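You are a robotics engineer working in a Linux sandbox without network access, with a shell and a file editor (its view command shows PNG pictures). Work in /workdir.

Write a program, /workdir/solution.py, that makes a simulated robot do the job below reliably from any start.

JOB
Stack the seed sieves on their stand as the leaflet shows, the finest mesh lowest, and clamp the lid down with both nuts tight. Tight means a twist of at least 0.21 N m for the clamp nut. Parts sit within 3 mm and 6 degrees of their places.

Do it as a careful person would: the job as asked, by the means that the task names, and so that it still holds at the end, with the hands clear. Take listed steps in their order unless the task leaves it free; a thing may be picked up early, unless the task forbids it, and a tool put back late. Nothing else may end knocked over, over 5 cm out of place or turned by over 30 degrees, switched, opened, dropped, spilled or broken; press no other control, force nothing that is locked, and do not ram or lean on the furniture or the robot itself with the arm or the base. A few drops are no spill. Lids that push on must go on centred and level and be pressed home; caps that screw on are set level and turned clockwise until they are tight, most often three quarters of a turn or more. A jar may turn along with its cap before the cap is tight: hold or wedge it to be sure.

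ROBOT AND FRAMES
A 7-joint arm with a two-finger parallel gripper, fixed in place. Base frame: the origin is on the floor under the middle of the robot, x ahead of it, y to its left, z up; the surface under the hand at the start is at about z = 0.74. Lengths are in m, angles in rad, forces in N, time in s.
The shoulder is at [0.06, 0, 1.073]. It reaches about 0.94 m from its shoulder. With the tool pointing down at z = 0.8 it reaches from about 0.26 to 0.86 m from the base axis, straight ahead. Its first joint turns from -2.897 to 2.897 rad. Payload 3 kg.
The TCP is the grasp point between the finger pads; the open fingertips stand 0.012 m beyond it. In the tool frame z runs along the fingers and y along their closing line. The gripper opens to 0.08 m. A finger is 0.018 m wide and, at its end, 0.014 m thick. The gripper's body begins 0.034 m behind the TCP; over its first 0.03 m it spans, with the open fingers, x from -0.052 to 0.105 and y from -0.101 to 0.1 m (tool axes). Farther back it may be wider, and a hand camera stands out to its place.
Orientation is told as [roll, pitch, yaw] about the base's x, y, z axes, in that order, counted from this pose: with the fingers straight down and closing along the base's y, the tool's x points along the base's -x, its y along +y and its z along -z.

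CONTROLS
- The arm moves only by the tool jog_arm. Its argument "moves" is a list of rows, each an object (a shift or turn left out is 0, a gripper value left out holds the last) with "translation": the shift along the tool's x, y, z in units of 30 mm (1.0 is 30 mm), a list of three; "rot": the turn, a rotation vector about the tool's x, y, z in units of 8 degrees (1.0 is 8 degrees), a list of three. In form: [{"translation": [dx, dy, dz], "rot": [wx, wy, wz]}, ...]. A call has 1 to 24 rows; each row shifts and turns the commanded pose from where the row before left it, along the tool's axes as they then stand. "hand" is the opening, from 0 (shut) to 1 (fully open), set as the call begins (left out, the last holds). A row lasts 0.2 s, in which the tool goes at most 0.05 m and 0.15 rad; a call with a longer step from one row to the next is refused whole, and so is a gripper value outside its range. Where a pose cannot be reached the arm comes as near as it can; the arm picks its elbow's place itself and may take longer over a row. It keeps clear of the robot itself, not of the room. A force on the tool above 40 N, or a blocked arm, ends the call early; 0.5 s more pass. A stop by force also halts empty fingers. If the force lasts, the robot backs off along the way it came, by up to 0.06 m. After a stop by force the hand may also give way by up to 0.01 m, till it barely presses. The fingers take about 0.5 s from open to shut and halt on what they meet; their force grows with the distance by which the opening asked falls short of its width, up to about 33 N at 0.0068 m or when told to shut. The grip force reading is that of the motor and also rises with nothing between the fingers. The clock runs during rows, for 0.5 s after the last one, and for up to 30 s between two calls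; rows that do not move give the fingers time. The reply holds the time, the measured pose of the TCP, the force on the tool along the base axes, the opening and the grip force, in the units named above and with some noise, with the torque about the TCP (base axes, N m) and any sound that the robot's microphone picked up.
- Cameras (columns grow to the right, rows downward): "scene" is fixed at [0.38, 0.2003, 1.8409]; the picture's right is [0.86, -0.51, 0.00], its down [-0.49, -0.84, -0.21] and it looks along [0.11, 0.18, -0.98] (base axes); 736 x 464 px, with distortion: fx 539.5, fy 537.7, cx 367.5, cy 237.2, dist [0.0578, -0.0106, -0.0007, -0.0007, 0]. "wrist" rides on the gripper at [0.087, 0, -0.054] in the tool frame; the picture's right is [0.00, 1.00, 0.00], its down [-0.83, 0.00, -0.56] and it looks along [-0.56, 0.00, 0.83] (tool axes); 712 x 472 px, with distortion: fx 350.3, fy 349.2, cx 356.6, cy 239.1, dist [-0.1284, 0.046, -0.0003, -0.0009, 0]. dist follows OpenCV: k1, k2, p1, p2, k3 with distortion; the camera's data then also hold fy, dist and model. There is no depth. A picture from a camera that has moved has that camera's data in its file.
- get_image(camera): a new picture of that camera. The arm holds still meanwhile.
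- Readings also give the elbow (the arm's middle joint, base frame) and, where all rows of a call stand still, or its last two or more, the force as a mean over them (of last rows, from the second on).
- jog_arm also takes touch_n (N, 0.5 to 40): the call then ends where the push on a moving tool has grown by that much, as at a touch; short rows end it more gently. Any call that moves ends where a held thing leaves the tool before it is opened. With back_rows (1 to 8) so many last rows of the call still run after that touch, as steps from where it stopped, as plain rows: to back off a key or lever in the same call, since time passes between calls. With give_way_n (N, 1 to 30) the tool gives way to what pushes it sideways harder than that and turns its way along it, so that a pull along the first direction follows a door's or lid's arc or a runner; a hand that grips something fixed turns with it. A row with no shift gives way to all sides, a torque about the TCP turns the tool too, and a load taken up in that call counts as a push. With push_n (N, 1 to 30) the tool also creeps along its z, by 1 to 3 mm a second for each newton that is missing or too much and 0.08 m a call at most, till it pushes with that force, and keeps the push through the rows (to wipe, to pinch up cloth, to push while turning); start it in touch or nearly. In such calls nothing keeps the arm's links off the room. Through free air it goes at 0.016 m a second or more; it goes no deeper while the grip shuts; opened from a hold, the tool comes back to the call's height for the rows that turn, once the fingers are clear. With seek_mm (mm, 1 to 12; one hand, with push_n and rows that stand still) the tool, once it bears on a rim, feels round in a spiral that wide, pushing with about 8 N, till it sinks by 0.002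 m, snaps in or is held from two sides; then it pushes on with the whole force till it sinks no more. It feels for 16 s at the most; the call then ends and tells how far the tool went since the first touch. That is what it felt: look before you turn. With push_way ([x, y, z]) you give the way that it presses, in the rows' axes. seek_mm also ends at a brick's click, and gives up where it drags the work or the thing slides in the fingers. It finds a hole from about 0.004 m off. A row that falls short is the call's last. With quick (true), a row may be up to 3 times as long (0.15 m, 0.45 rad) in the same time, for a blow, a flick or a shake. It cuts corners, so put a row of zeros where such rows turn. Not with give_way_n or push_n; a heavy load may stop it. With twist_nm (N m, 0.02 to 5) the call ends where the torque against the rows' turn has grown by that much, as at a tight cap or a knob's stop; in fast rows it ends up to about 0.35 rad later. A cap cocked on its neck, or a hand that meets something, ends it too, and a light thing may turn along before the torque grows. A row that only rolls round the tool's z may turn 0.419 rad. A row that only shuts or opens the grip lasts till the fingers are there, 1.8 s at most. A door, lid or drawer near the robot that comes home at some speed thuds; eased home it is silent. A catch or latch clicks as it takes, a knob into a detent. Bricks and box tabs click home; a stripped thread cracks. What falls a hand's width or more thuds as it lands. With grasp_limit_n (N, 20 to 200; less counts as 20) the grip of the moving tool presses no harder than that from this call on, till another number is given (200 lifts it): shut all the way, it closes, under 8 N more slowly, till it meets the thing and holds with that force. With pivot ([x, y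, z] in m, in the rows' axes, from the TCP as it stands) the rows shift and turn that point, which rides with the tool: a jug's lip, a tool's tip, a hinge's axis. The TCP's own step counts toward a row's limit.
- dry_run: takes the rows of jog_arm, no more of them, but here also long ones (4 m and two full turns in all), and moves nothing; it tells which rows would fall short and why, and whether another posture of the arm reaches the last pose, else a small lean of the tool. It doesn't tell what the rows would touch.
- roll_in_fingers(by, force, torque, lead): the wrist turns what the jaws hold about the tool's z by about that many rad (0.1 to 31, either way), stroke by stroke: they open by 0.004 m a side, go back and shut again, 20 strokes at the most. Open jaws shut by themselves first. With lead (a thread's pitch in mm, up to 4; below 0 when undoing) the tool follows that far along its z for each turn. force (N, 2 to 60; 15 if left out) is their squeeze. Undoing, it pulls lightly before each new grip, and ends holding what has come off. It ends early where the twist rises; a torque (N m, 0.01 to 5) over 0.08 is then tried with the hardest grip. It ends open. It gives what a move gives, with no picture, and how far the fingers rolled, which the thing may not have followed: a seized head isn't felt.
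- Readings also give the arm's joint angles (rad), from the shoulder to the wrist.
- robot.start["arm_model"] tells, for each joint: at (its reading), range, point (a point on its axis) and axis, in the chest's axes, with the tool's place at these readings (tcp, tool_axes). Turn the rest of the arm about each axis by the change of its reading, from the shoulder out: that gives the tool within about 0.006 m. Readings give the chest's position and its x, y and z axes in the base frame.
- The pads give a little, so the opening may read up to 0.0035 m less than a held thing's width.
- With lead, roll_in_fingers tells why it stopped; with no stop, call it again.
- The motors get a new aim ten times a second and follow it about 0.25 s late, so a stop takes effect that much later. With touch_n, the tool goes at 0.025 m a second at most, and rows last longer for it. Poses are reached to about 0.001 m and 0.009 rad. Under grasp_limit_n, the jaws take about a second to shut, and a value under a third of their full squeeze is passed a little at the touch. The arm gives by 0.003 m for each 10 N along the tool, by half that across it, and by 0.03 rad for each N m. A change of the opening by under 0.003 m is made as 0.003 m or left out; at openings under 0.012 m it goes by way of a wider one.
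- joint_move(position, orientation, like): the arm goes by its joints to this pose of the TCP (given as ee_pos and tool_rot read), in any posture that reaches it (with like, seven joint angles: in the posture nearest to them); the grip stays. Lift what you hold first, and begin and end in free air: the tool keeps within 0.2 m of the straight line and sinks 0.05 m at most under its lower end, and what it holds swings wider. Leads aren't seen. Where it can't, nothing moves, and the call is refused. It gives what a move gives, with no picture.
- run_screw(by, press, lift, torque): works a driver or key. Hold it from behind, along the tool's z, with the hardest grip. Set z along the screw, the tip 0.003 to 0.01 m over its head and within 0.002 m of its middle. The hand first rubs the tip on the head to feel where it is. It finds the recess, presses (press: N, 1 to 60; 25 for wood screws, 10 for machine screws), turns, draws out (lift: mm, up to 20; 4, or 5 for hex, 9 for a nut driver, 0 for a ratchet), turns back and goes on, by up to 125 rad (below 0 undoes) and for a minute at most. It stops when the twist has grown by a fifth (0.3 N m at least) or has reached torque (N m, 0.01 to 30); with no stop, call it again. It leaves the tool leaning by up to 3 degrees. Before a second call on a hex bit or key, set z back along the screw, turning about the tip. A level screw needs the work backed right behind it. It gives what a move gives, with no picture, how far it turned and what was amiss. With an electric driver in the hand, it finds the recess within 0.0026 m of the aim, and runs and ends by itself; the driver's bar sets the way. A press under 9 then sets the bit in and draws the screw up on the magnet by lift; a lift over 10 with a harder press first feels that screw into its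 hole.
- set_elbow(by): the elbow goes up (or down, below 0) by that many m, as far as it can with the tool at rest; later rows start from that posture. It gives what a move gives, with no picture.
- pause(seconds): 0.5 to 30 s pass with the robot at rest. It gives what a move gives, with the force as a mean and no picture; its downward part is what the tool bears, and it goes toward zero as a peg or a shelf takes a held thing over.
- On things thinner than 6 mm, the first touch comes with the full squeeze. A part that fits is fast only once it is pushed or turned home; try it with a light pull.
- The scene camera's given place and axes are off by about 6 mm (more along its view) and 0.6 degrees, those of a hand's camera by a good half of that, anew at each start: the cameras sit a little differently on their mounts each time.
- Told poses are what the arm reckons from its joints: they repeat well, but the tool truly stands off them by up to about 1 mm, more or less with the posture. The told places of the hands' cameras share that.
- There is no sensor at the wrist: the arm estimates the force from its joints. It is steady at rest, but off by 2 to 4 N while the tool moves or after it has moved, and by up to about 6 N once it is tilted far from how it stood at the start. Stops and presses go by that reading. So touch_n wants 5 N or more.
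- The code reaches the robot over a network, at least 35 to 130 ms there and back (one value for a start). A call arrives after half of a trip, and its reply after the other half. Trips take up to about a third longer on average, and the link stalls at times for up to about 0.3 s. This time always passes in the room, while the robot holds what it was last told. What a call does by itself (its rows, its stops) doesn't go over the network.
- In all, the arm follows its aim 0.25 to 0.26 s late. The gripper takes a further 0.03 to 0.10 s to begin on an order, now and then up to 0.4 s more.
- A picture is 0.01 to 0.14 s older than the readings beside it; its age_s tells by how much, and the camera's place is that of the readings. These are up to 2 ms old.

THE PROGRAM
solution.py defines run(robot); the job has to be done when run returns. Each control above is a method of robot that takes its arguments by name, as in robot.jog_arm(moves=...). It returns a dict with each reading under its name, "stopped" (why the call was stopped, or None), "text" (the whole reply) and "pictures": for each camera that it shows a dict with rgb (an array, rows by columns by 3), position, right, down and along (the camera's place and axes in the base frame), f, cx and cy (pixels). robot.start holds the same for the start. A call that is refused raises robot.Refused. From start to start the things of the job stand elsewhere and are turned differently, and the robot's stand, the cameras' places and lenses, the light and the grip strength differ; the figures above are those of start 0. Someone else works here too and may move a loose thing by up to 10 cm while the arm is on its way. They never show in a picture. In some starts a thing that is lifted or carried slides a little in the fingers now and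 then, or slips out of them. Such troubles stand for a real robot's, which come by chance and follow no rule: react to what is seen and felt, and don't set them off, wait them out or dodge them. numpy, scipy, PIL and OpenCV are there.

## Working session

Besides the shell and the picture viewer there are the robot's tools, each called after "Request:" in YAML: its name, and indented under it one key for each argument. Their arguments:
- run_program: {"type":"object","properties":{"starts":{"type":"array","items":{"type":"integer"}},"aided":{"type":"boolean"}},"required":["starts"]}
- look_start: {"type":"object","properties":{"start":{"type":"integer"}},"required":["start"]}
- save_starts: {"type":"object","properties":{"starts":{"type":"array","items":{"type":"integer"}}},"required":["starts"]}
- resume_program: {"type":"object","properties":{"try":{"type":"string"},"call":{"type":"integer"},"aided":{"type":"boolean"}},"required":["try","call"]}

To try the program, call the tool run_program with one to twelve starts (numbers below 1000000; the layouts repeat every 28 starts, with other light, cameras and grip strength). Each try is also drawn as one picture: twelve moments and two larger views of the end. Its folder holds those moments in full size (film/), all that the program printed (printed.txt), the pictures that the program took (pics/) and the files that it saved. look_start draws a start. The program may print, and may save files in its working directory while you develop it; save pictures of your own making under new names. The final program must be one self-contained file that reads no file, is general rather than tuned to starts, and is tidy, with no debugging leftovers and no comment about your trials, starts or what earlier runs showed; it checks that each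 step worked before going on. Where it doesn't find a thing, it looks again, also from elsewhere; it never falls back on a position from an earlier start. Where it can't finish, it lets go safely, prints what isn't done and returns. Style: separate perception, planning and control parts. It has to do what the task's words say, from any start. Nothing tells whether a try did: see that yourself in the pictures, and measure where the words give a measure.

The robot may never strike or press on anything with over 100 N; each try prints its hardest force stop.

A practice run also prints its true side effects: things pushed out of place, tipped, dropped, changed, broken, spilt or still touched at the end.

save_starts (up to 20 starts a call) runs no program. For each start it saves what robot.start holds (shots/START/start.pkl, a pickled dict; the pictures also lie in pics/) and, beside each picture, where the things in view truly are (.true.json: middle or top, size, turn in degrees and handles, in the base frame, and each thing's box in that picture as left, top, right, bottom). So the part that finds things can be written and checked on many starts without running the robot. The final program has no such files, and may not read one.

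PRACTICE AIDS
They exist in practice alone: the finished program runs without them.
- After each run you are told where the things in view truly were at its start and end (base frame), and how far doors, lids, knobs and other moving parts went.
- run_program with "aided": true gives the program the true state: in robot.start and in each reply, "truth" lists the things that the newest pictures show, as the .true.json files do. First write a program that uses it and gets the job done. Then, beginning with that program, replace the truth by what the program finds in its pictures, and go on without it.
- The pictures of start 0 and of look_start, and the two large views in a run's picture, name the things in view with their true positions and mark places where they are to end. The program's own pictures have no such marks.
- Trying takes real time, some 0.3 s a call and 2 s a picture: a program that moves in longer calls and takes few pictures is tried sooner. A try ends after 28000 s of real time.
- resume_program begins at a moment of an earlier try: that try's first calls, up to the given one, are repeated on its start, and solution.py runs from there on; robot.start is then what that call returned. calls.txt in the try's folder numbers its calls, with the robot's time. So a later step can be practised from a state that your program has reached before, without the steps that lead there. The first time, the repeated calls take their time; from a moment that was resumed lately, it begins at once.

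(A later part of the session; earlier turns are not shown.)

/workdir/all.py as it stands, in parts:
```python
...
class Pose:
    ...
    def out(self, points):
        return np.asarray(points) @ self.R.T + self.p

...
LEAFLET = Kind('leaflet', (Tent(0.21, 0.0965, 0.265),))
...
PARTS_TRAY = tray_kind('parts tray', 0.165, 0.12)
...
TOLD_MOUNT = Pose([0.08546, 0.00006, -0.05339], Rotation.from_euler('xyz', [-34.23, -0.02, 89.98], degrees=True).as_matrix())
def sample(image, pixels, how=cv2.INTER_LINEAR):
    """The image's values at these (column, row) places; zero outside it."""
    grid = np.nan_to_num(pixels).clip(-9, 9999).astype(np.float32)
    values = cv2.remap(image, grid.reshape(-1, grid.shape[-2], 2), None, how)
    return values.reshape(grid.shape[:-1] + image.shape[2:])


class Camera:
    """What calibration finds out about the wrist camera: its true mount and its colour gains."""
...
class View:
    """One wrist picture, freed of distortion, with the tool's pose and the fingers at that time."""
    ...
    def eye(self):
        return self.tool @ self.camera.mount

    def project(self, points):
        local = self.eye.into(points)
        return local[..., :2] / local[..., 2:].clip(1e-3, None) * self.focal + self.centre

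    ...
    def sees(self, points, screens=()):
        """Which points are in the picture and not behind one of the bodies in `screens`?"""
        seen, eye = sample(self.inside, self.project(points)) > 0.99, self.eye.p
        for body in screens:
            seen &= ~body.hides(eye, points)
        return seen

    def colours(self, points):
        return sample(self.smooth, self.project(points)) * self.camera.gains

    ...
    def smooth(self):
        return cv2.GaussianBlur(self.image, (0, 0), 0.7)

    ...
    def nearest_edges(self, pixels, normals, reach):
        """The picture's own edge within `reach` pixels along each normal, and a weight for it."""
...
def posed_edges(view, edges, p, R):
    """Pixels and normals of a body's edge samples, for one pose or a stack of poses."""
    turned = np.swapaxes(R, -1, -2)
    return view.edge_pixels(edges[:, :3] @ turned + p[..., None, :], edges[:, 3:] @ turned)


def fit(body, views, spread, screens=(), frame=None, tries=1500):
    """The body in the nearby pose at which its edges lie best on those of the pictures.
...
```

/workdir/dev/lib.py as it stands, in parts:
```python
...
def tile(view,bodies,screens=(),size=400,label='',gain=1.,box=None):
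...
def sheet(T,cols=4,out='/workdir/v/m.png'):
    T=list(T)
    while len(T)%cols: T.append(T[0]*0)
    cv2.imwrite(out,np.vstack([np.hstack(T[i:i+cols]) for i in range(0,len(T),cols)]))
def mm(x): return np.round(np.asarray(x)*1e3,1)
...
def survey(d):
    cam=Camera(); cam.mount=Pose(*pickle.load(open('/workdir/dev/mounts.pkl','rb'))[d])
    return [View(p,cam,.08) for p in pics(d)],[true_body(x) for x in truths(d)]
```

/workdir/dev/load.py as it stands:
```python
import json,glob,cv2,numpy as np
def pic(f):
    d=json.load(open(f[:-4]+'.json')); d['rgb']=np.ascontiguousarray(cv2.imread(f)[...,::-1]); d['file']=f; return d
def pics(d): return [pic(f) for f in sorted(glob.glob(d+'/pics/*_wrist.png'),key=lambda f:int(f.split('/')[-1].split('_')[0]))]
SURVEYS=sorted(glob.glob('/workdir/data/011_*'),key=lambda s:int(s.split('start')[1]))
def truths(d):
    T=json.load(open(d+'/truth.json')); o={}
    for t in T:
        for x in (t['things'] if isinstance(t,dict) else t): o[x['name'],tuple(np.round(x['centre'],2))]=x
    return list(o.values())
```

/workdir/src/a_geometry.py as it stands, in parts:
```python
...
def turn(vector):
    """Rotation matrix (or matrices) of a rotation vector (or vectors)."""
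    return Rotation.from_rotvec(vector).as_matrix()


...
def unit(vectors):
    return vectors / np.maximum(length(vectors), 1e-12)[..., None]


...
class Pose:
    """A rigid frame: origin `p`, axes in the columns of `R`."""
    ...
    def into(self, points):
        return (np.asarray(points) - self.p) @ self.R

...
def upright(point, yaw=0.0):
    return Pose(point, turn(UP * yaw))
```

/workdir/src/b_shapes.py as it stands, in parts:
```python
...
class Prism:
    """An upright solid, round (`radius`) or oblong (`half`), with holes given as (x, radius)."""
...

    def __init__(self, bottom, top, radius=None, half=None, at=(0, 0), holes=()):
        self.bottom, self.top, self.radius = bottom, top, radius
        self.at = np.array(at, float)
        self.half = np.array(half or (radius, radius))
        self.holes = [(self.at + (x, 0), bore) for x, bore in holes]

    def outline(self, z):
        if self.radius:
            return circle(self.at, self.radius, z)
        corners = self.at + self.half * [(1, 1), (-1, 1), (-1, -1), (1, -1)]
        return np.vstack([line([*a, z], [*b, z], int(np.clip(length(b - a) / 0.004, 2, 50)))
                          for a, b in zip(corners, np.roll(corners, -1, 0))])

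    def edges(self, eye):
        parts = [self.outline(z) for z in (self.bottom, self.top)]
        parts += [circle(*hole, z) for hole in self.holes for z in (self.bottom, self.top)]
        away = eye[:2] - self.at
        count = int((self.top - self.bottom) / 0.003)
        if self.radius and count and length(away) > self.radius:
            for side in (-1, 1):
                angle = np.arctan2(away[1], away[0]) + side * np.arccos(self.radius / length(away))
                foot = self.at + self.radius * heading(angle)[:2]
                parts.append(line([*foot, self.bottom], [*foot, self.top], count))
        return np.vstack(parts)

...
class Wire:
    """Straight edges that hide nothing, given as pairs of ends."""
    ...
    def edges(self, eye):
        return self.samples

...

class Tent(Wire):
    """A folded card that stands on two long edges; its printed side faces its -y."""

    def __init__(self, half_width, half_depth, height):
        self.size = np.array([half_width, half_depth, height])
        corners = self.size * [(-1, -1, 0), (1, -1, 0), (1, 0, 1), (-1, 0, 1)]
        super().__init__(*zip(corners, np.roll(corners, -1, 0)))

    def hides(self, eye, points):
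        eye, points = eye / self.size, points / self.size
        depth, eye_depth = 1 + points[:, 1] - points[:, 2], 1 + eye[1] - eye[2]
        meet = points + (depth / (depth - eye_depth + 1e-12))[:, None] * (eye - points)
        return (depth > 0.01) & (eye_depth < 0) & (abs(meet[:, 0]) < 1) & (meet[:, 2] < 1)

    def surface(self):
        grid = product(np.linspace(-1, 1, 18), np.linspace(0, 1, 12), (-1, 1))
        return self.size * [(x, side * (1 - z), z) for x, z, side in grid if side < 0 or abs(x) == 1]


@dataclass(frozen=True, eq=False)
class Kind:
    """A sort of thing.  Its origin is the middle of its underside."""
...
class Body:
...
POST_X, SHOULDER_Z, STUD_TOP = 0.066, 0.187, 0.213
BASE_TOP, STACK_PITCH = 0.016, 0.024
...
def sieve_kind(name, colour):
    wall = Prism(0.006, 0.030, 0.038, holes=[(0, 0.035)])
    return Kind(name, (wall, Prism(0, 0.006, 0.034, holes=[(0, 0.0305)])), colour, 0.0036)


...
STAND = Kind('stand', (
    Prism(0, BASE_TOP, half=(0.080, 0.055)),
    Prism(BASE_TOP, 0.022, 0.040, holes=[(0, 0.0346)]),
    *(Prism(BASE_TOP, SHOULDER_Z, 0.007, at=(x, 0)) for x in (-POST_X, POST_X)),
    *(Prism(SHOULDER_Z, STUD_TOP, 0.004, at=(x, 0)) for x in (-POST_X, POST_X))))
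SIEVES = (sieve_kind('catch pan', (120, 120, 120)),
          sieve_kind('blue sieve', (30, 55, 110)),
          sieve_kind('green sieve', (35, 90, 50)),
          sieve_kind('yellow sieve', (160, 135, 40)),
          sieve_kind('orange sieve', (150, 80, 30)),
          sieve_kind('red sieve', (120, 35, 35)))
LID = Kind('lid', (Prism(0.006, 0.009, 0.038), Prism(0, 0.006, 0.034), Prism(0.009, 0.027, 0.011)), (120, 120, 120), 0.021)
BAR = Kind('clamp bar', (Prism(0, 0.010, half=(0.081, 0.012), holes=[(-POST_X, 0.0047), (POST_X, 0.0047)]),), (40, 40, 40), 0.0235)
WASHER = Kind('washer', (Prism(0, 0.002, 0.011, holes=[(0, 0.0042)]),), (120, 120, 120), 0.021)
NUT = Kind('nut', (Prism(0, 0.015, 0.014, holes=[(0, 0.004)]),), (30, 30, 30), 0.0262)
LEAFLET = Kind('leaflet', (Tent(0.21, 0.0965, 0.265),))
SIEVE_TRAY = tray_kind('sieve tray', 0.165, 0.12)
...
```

View /workdir/v/m.png

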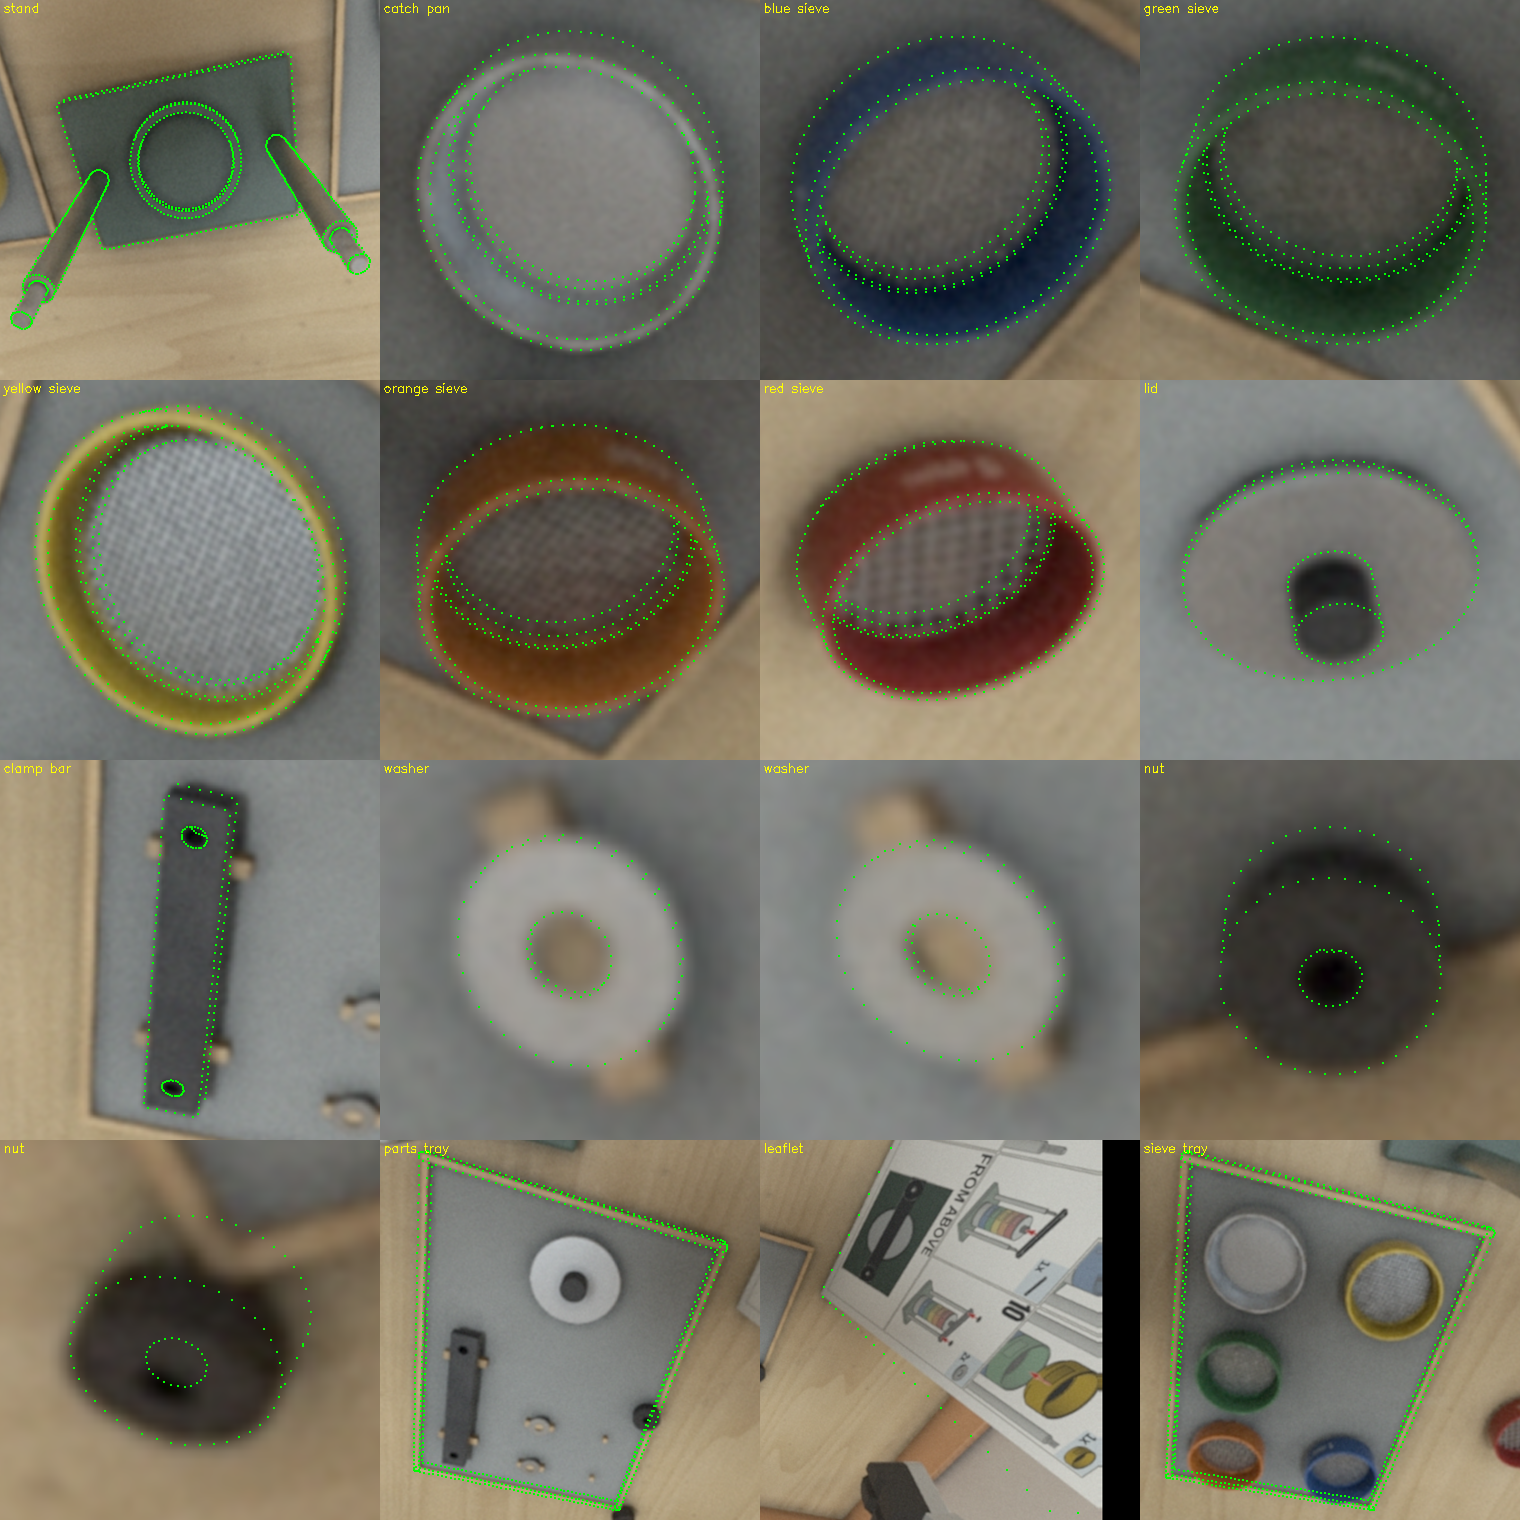

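```bash
cd /workdir/dev && cat >> lib.py <<'E'
def dims(make,p,cases,free=None,rs=(4,3,2,1.5),dof=(0,1,2)):
    """cases: list of (pose, views, screens)"""
    free=free or list(p); p=dict(p); n=len(free); k=len(dof)
    x=np.r_[[p[f] for f in free],np.zeros(k*len(cases))]
    def bodies(x):
        kind=make({**p,**dict(zip(free,x))}); o=[]
        for i,c in enumerate(cases):
            d=np.zeros(6); d[list(dof)]=x[n+k*i:n+k*i+k]; o.append(Body(kind,Pose(c[0].p+d[:3],turn(d[3:])@c[0].R)))
        return o
    def alle(b,v): return np.vstack([s.edges(b.pose.into(v.eye.p)) for s in b.kind.solids])
    global circle,line
    oc,ol=circle,line
    def circle(centre,radius,z):
        a=np.linspace(0,2*np.pi,60,endpoint=False);c,s=np.cos(a),np.sin(a); return np.column_stack([centre[0]+radius*c,centre[1]+radius*s,0*a+z,-s,c,0*a])
    line=lambda a,b,n: ol(a,b,16)
    for r in rs:
        F=[]
        for i,(b,c) in enumerate(zip(bodies(x),cases)):
            for v in c[1]:
                e=alle(b,v); m=v.sees(b.pose.out(e[:,:3]),[b,v.fingers,*c[2]])
                if m.sum()<12: continue
                px,nn=posed_edges(v,e[m],b.pose.p,b.pose.R); F.append((i,v,m,nn,*v.nearest_edges(px,nn,r)))
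        def res(x):
            B=bodies(x); return np.concatenate([((v.project(B[i].pose.out(alle(B[i],v)[m,:3]))-px)*nn).sum(1)*w for i,v,m,nn,px,w in F])
        s=least_squares(res,x,loss='cauchy',f_scale=r/4,x_scale=1e-3,max_nfev=15); x=s.x
    circle,line=oc,ol
    print({f:float(round(v*1e3,2)) for f,v in zip(free,x)},'poses',np.round(x[n:].reshape(-1,k)*1e3,2).tolist(),'res',np.median(abs(s.fun)).round(2))
    return bodies(x)
E
cat > t2.py <<'E'
from lib import *
D=pickle.load(open('../runs/005_start8/log.pkl','rb'));L=D['log']
cam=Camera(); X=np.array([-0.9,1.18,-3.97,-0.03,4.49,3.32])*1e-3
cam.mount=TOLD_MOUNT@Pose(X[:3],turn(X[3:]))
def views(*t): return [View(e['pic'],cam,.08) for e in L if e['tag'] in t]
T=[]
V=views('tray')
B=dims(lambda p:Kind('s',(Prism(p['zb'],.030,p['ro'],holes=[(0,p['ri'])]),Prism(p['zm']-.0003,p['zm'],p['rm']+.0002,holes=[(0,p['rm'])]))),dict(zb=.0062,ro=.038,ri=.035,rm=.0305,zm=.0069),[(Pose([x,y,.745]),V,[]) for x,y in((.564,.489),(.672,.512),(.543,.592),(.694,.409))])
T+=[tile(V[2],[B[0]],gain=1.4,size=500),tile(V[2],[B[1]],gain=1.4,size=500),tile(V[1],[B[3]],gain=1.2,size=500)]
V=views('tray2')
B=dims(lambda p:Kind('s',(Prism(p['zb'],.009,p['ro']),Prism(.009,p['zk'],p['rk']))),dict(zb=.0062,ro=.038,rk=.011,zk=.0265),[(Pose([.722,-.035,.745]),V,[])],free=['ro','rk'])
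T+=[tile(V[2],B,gain=1.4,size=500)]
B=dims(lambda p:Kind('s',(Prism(0,.002,p['ro'],holes=[(0,p['ri'])]),)),dict(ro=.011,ri=.0042),[(Pose([x,y,.753]),V,[]) for x,y in((.734,-.112),(.745,-.171))])
T+=[tile(V[4],B[:1],gain=1.2,size=500)]
B=dims(lambda p:Kind('s',(Prism(p['zb'],.015,p['ro'],holes=[(0,p['ri'])]),)),dict(ro=.014,ri=.004,zb=.001),[(Pose([.763,.095,.745]),V,[])])
T+=[tile(V[2],B,gain=1.8,size=500)]
B=dims(lambda p:Kind('s',(Prism(p['zb'],.010,half=(p['l'],p['w']),holes=[(s*p['h'],p['ri']) for s in(-1,1)]),)),dict(zb=0.0001,l=.081,w=.012,h=.066,ri=.0047),[(upright([.654,-.116,.753],-1.3933),V,[])],dof=(0,1,2,5))
T+=[tile(V[1],B,gain=1.6,size=500)]
V=views('stand','roll','pitch','side')
mk=lambda p:Kind('s',(Prism(p['z0'],p['zb'],half=(p['l'],p['w'])),Prism(.0162,.022,p['ro'],holes=[(0,p['ri'])]),*(Prism(.0162,.187,p['rp'],at=(s*p['h'],0)) for s in(-1,1)),*(Prism(.187,p['zt'],p['rs'],at=(s*p['h'],0)) for s in(-1,1))))
B=dims(mk,dict(z0=0.001,zb=.015,l=.08,w=.055,ro=.04,ri=.0346,rp=.007,h=.066,zt=.2125,rs=.004),[(upright([.59847,.20677,.74],-1.21878),V,[])],dof=(0,1,2,5))
T+=[tile(V[4],B,gain=1.3,size=500,box=V[4].project(B[0].pose.out([[.085,.06,.016],[-.085,-.06,.016]]))),tile(V[3],B,gain=1.1,size=500,box=V[3].project(B[0].pose.out([[.066,0,.17],[.066,0,.222]])))]
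sheet(T,3)
C=[]
for d in SURVEYS[:6]:
    V,B=survey(d); C+=[(b.pose,V,[B[0]]) for b in B if b.kind is LEAFLET]
dims(lambda p:Kind('l',(Wire(([-p['w'],p['y0'],p['z0']],[p['w'],p['y0'],p['z0']]),*[([s*p['w'],p['y0'],p['z0']],[s*p['w'],p['y1'],.265]) for s in(-1,1)]),)),dict(w=.21,y0=-.0965,z0=.002,y1=.04),C,dof=(0,5),rs=(20,10,5,2))
E
python t2.py
```

```text
{'zb': 6.35, 'ro': 37.85, 'ri': 35.53, 'rm': 31.76, 'zm': 6.99} poses [[0.37, -0.18, -0.65], [-0.17, -0.45, -0.94], [-0.28, -0.68, -0.72], [-0.06, -0.3, -1.77]] res 0.22
{'ro': 37.16, 'rk': 10.68} poses [[0.25, -0.42, -0.9]] res 0.29
{'ro': 11.02, 'ri': 4.2} poses [[-0.01, -0.25, -0.61], [-0.44, -0.31, -0.67]] res 0.22
{'ro': 14.09, 'ri': 3.99, 'zb': 0.63} poses [[-0.32, -0.21, -0.71]] res 0.23
{'zb': 0.47, 'l': 80.58, 'w': 11.87, 'h': 65.77, 'ri': 4.67} poses [[-0.41, -0.73, -0.57, 0.16]] res 0.18
{'z0': 2.88, 'zb': 13.89, 'l': 79.61, 'w': 54.69, 'ro': 39.84, 'ri': 34.73, 'rp': 6.86, 'h': 65.81, 'zt': 212.01, 'rs': 3.83} poses [[0.02, 0.04, -0.43, 0.2]] res 0.21
{'w': 210.06, 'y0': -97.25, 'z0': 5.47, 'y1': 52.05} poses [[1.71, 7.06], [0.34, 7.05], [1.06, 1.39], [-0.44, -7.88], [0.77, 8.01], [0.88, -0.02]] res 0.24
```

View /workdir/v/m.png

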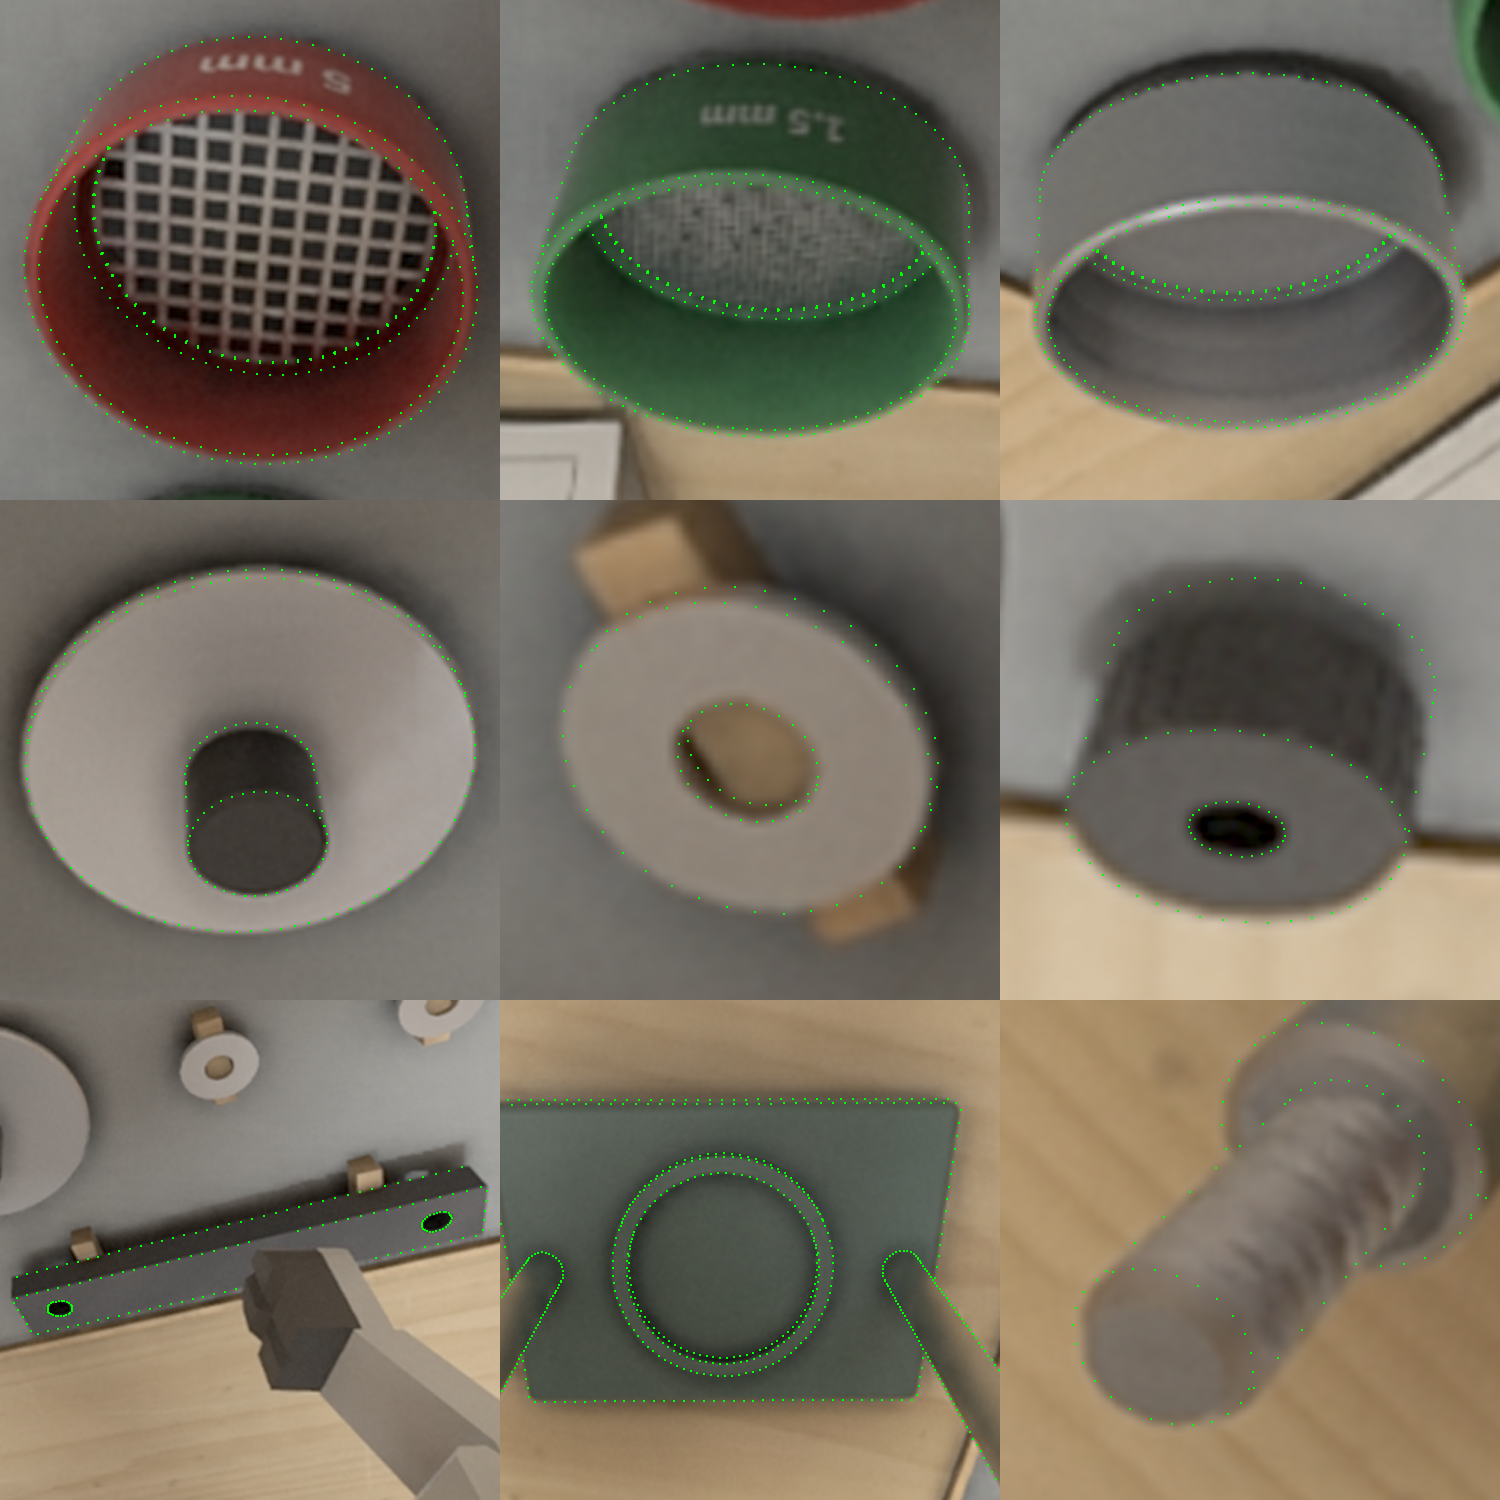

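```bash
cd /workdir/src && python - <<'E'
s=open('b_shapes.py').read()
def rep(a,b):
    global s
    assert s.count(a)==1,a
    s=s.replace(a,b)
rep("""at=(0, 0), holes=()):
        self.bottom, self.top, self.radius = bottom, top, radius
""","""at=(0, 0), holes=(), blind=False):
        self.bottom, self.top, self.radius = bottom, top, radius
        self.hole_ends = (top,) if blind else (bottom, top)
""")
rep("for hole in self.holes for z in (self.bottom, self.top)]","for hole in self.holes for z in self.hole_ends]")
a=s.index('class Tent'); b=s.index('@dataclass(frozen')
s=s[:a]+'''class Card(Wire):
    """A card that leans back, from its foot at y = `foot` to its top at y = `crest`."""

    def __init__(self, half_width, foot, crest, height):
        self.corner = np.array([-half_width, foot, 0.005])
        across, upward = np.array([2 * half_width, 0, 0]), np.array([0, crest - foot, height - 0.005])
        self.axes = np.array([across, upward, unit(np.cross(across, upward))])
        corners = self.corner + [(0, 0, 0), (1, 0, 0), (1, 1, 0), (0, 1, 0)] @ self.axes
        super().__init__(*zip(corners, np.roll(corners, -1, 0)))

    def hides(self, eye, points):
        eye, points = ((x - self.corner) @ np.linalg.inv(self.axes) for x in (eye, points))
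        meet = points + (points[:, 2:] / (points[:, 2:] - eye[2] + 1e-12)) * (eye - points)
        return (points[:, 2] < -0.001) & (eye[2] > 0) & (abs(meet[:, :2] - 0.5) < 0.51).all(1)

    def surface(self):
        return self.corner + list(product(np.linspace(0, 1, 18), np.linspace(0, 1, 13), [0])) @ self.axes


'''+s[b:]
rep("Tent(0.21, 0.0965, 0.265)","Card(0.21, -0.097, 0.052, 0.265)")
rep("""    wall = Prism(0.006, 0.030, 0.038, holes=[(0, 0.035)])
    return Kind(name, (wall, Prism(0, 0.006, 0.034, holes=[(0, 0.0305)])), colour, 0.0036)""","""    wall = Prism(0.0063, 0.0299, 0.0379, holes=[(0, 0.0355)], blind=True)
    return Kind(name, (wall, Prism(0, 0.007, 0.0317)), colour, 0.0036)""")
rep("""    Prism(0, BASE_TOP, half=(0.080, 0.055)),
    Prism(BASE_TOP, 0.022, 0.040, holes=[(0, 0.0346)]),
    *(Prism(BASE_TOP, SHOULDER_Z, 0.007, at=(x, 0)) for x in (-POST_X, POST_X)),
    *(Prism(SHOULDER_Z, STUD_TOP, 0.004, at=(x, 0)) for x in (-POST_X, POST_X))))""","""    Prism(0.003, 0.014, half=(0.0798, 0.0548)),
    Prism(BASE_TOP, 0.022, 0.0399, holes=[(0, 0.0348)]),
    *(Prism(BASE_TOP, SHOULDER_Z, 0.0069, at=(x, 0)) for x in (-POST_X, POST_X)),
    *(Prism(SHOULDER_Z, 0.2122, 0.00385, at=(x, 0)) for x in (-POST_X, POST_X))))""")
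rep("(Prism(0.006, 0.009, 0.038), Prism(0, 0.006, 0.034), Prism(0.009, 0.027, 0.011))","(Prism(0.0064, 0.0087, 0.0376), Prism(0, 0.0064, 0.033), Prism(0.009, 0.0268, 0.0108))")
rep("Prism(0, 0.010, half=(0.081, 0.012)","Prism(0, 0.010, half=(0.0809, 0.0119)")
open('b_shapes.py','w').write(s)
E
cd ../dev && cat > t3.py <<'E'
from lib import *
import collections
def chroma(c):
    l=np.log(np.asarray(c,float).clip(0,None)+10); return np.stack([l[...,0]-l[...,1],l[...,1]-l[...,2],l.mean(-1)],-1)
S=collections.defaultdict(list)
def balance(cam,V):
    px=np.vstack([v.smooth[::6,::6].reshape(-1,3) for v in V]); c=chroma(px)
    m=(c[:,0]>.0)&(c[:,0]<.3)&(c[:,1]>.1)&(c[:,1]<.5)&(c[:,2]>np.median(c[:,2])-.2)
    w=np.median(px[m],0); cam.gains=(np.array([165,143,112])/w).astype('f4'); return w
for d in SURVEYS:
    V,B=survey(d); print(d[-3:],balance(V[0].camera,V[:1]).round(),balance(V[0].camera,[V[i] for i in(1,2,5,6)]).round())
    for b in B:
        k=b.kind
        if k in SIEVES: P={k.name:circle((0,0),.0365,.025)[:,:3],k.name+' floor':circle((0,0),.008,.02)[:,:3]}
        elif k is LID: P={'knob':circle((0,0),.006,.024)[:,:3],'lid':circle((0,0),.03,.009)[:,:3]}
        elif k is NUT: P={'nut':circle((0,0),.009,.013)[:,:3]}
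        elif k is WASHER: P={'washer':circle((0,0),.0075,.002)[:,:3]}
        elif k is BAR: P={'bar':line([-.05,0,.01],[.05,0,.01],20)[:,:3]}
        elif k is STAND: P={'stand':circle((0,0),.046,.016)[:,:3],'wood':line([-.3,-.15,0],[.3,-.15,0],40)[:,:3]}
        elif k is LEAFLET: P={'leaf':k.surface}
        else: P={'tray':Prism(0,.005,half=(.15,.105)).outline(.005)[:,:3]}
        for n,p in P.items():
            p=b.pose.out(p)
            for v in V:
                m=v.sees(p,[v.fingers]+[o for o in B if o.kind in(STAND,LEAFLET) and o is not b])
                if m.mean()>.5: S[n].append(chroma(np.median(v.colours(p[m]),0)))
for n,c in S.items():
    c=np.array(c); m=np.median(c,0); l=m[2]+np.array([2*m[0]+m[1],m[1]-m[0],-m[0]-2*m[1]])/3
    print(f'{n:20}',(np.exp(l)-10).round(),c.min(0).round(2),m.round(2),c.max(0).round(2))
E
python t3.py
```

```text
rt1 [216. 198. 166.] [189. 173. 143.]
rt2 [203. 174. 139.] [184. 158. 125.]
rt4 [170. 141. 105.] [174. 143. 104.]
rt7 [175. 158. 120.] [165. 149. 112.]
t13 [146. 128.  96.] [143. 125.  94.]
t15 [203. 184. 149.] [186. 168. 134.]
t17 [199. 166. 123.] [172. 144. 108.]
t18 [135. 121.  93.] [125. 110.  85.]
t20 [153. 135. 106.] [159. 140. 110.]
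t21 [179. 152. 114.] [170. 145. 110.]
t23 [167. 151. 123.] [155. 136. 108.]
t24 [173. 148. 112.] [161. 137. 104.]
stand                [57. 67. 64.] [-0.2   0.    4.07] [-0.14  0.03  4.28] [-0.09  0.1   4.66]
wood                 [174. 151. 118.] [0.11 0.17 4.88] [0.13 0.23 5.05] [0.17 0.3  5.2 ]
catch pan            [101. 100. 101.] [-0.03 -0.05  4.57] [ 0.   -0.01  4.71] [0.03 0.06 5.09]
catch pan floor      [129. 129. 130.] [-0.02 -0.04  4.66] [ 0.   -0.01  4.94] [0.03 0.05 5.24]
blue sieve           [38. 55. 92.] [-0.41 -0.53  3.97] [-0.3  -0.45  4.23] [-0.17 -0.33  4.51]
blue sieve floor     [72. 75. 83.] [-0.1  -0.2   4.17] [-0.03 -0.09  4.46] [0.05 0.07 4.99]
green sieve          [42. 75. 50.] [-0.61  0.28  3.89] [-0.48  0.35  4.16] [-0.25  0.42  4.33]
green sieve floor    [73. 76. 73.] [-0.19  0.    3.88] [-0.04  0.04  4.43] [0.07 0.15 4.65]
yellow sieve         [140. 119.  49.] [0.12 0.6  4.42] [0.15 0.79 4.65] [0.2  1.08 4.91]
yellow sieve floor   [102. 100.  97.] [-0.04 -0.06  4.44] [0.02 0.03 4.7 ] [0.06 0.13 5.09]
orange sieve         [132.  73.  35.] [0.47 0.49 4.12] [0.53 0.61 4.4 ] [0.58 0.78 4.52]
orange sieve floor   [79. 65. 59.] [0.07 0.03 4.13] [0.18 0.08 4.35] [0.35 0.17 4.49]
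red sieve            [101.  38.  34.] [ 0.55 -0.    3.9 ] [0.85 0.07 4.12] [0.98 0.26 4.41]
red sieve floor      [88. 79. 79.] [-0.02 -0.06  4.35] [0.09 0.01 4.52] [0.16 0.12 5.08]
knob                 [47. 47. 48.] [-0.02 -0.05  3.71] [ 0.01 -0.02  4.05] [0.07 0.06 4.32]
lid                  [135. 132. 132.] [-0.04 -0.07  4.73] [ 0.02 -0.    4.96] [0.08 0.07 5.37]
bar                  [56. 57. 60.] [-0.04 -0.07  3.88] [-0.02 -0.04  4.22] [0.07 0.07 4.36]
washer               [127. 122. 116.] [-0.   -0.03  4.69] [0.04 0.04 4.88] [0.1  0.11 5.23]
nut                  [42. 40. 39.] [-0.03 -0.04  3.62] [0.04 0.02 3.91] [0.14 0.17 4.34]
tray                 [111. 113. 115.] [-0.05 -0.04  4.58] [-0.02 -0.02  4.81] [0.09 0.05 5.06]
leaf                 [165. 161. 156.] [-0.01 -0.    5.04] [0.03 0.03 5.14] [0.07 0.07 5.24]
```

```bash
cd /workdir/dev && cat > t4.py <<'E'
from lib import *
D=pickle.load(open('../runs/005_start8/log.pkl','rb'));L=D['log']
cam=Camera(); X=np.array([-0.9,1.18,-3.97,-0.03,4.49,3.32])*1e-3
cam.mount=TOLD_MOUNT@Pose(X[:3],turn(X[3:]))
t=json.load(open('../shots/8/pics/000_scene.true.json'))['things']+json.load(open('../shots/8/pics/000_wrist.true.json'))['things']
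V=[View(e['pic'],cam,.08) for e in L if e['tag']=='tray2']
bar=upright([.6536,-.1167,.74],-1.3933)
for d in SURVEYS[:4]:
    _,B=survey(d); tr=[b for b in B if b.kind is PARTS_TRAY][0]; print([(b.kind.name,mm(tr.pose.into(b.pose.p)).tolist()) for b in B if b.kind in(BAR,WASHER)])
tr=fit(Body(PARTS_TRAY,bar@Pose([-.05,.075,0])),V,[.003,.003,0,0,0,.01]); print(tr.match,mm(tr.pose.into(bar.p)))
o=[]
for v in (V[0],View(pic('../data/008/pics/196_wrist.png'),cam,.02)):
    g=np.stack(np.meshgrid(np.arange(-.04,.18,.0003),np.arange(.13,-.13,-.0003)),-1); g=np.dstack([g,np.full(g.shape[:2],.0125)])
    im=sample(v.image,v.project(tr.pose.out(g)))[...,::-1].clip(0,255).astype('u1').copy()
    for x in range(-40,180,20): u=int((x/1e3+.04)/.0003); im[::4,u]=(0,255,255); cv2.putText(im,str(x),(u,12),0,.4,(0,0,255))
    for y in range(-120,130,20): u=int((.13-y/1e3)/.0003); im[u,::4]=(0,255,255); cv2.putText(im,str(y),(0,u),0,.4,(0,0,255))
    o.append(im)
sheet(o,2)
E
python t4.py
```

```text
[('clamp bar', [49.6, -74.8, 13.0]), ('washer', [59.0, 4.8, 13.0]), ('washer', [119.2, 5.4, 13.0])]
[('clamp bar', [49.3, -75.3, 13.0]), ('washer', [59.9, 5.3, 13.0]), ('washer', [120.1, 4.9, 13.0])]
[('clamp bar', [50.2, -75.7, 13.0]), ('washer', [60.0, 4.7, 13.0]), ('washer', [120.6, 5.3, 13.0])]
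[('clamp bar', [50.3, -75.4, 13.0]), ('washer', [59.9, 4.6, 13.0]), ('washer', [119.8, 5.2, 13.0])]
0.4088645687078099 [ 49.6 -74.6   0. ]
```

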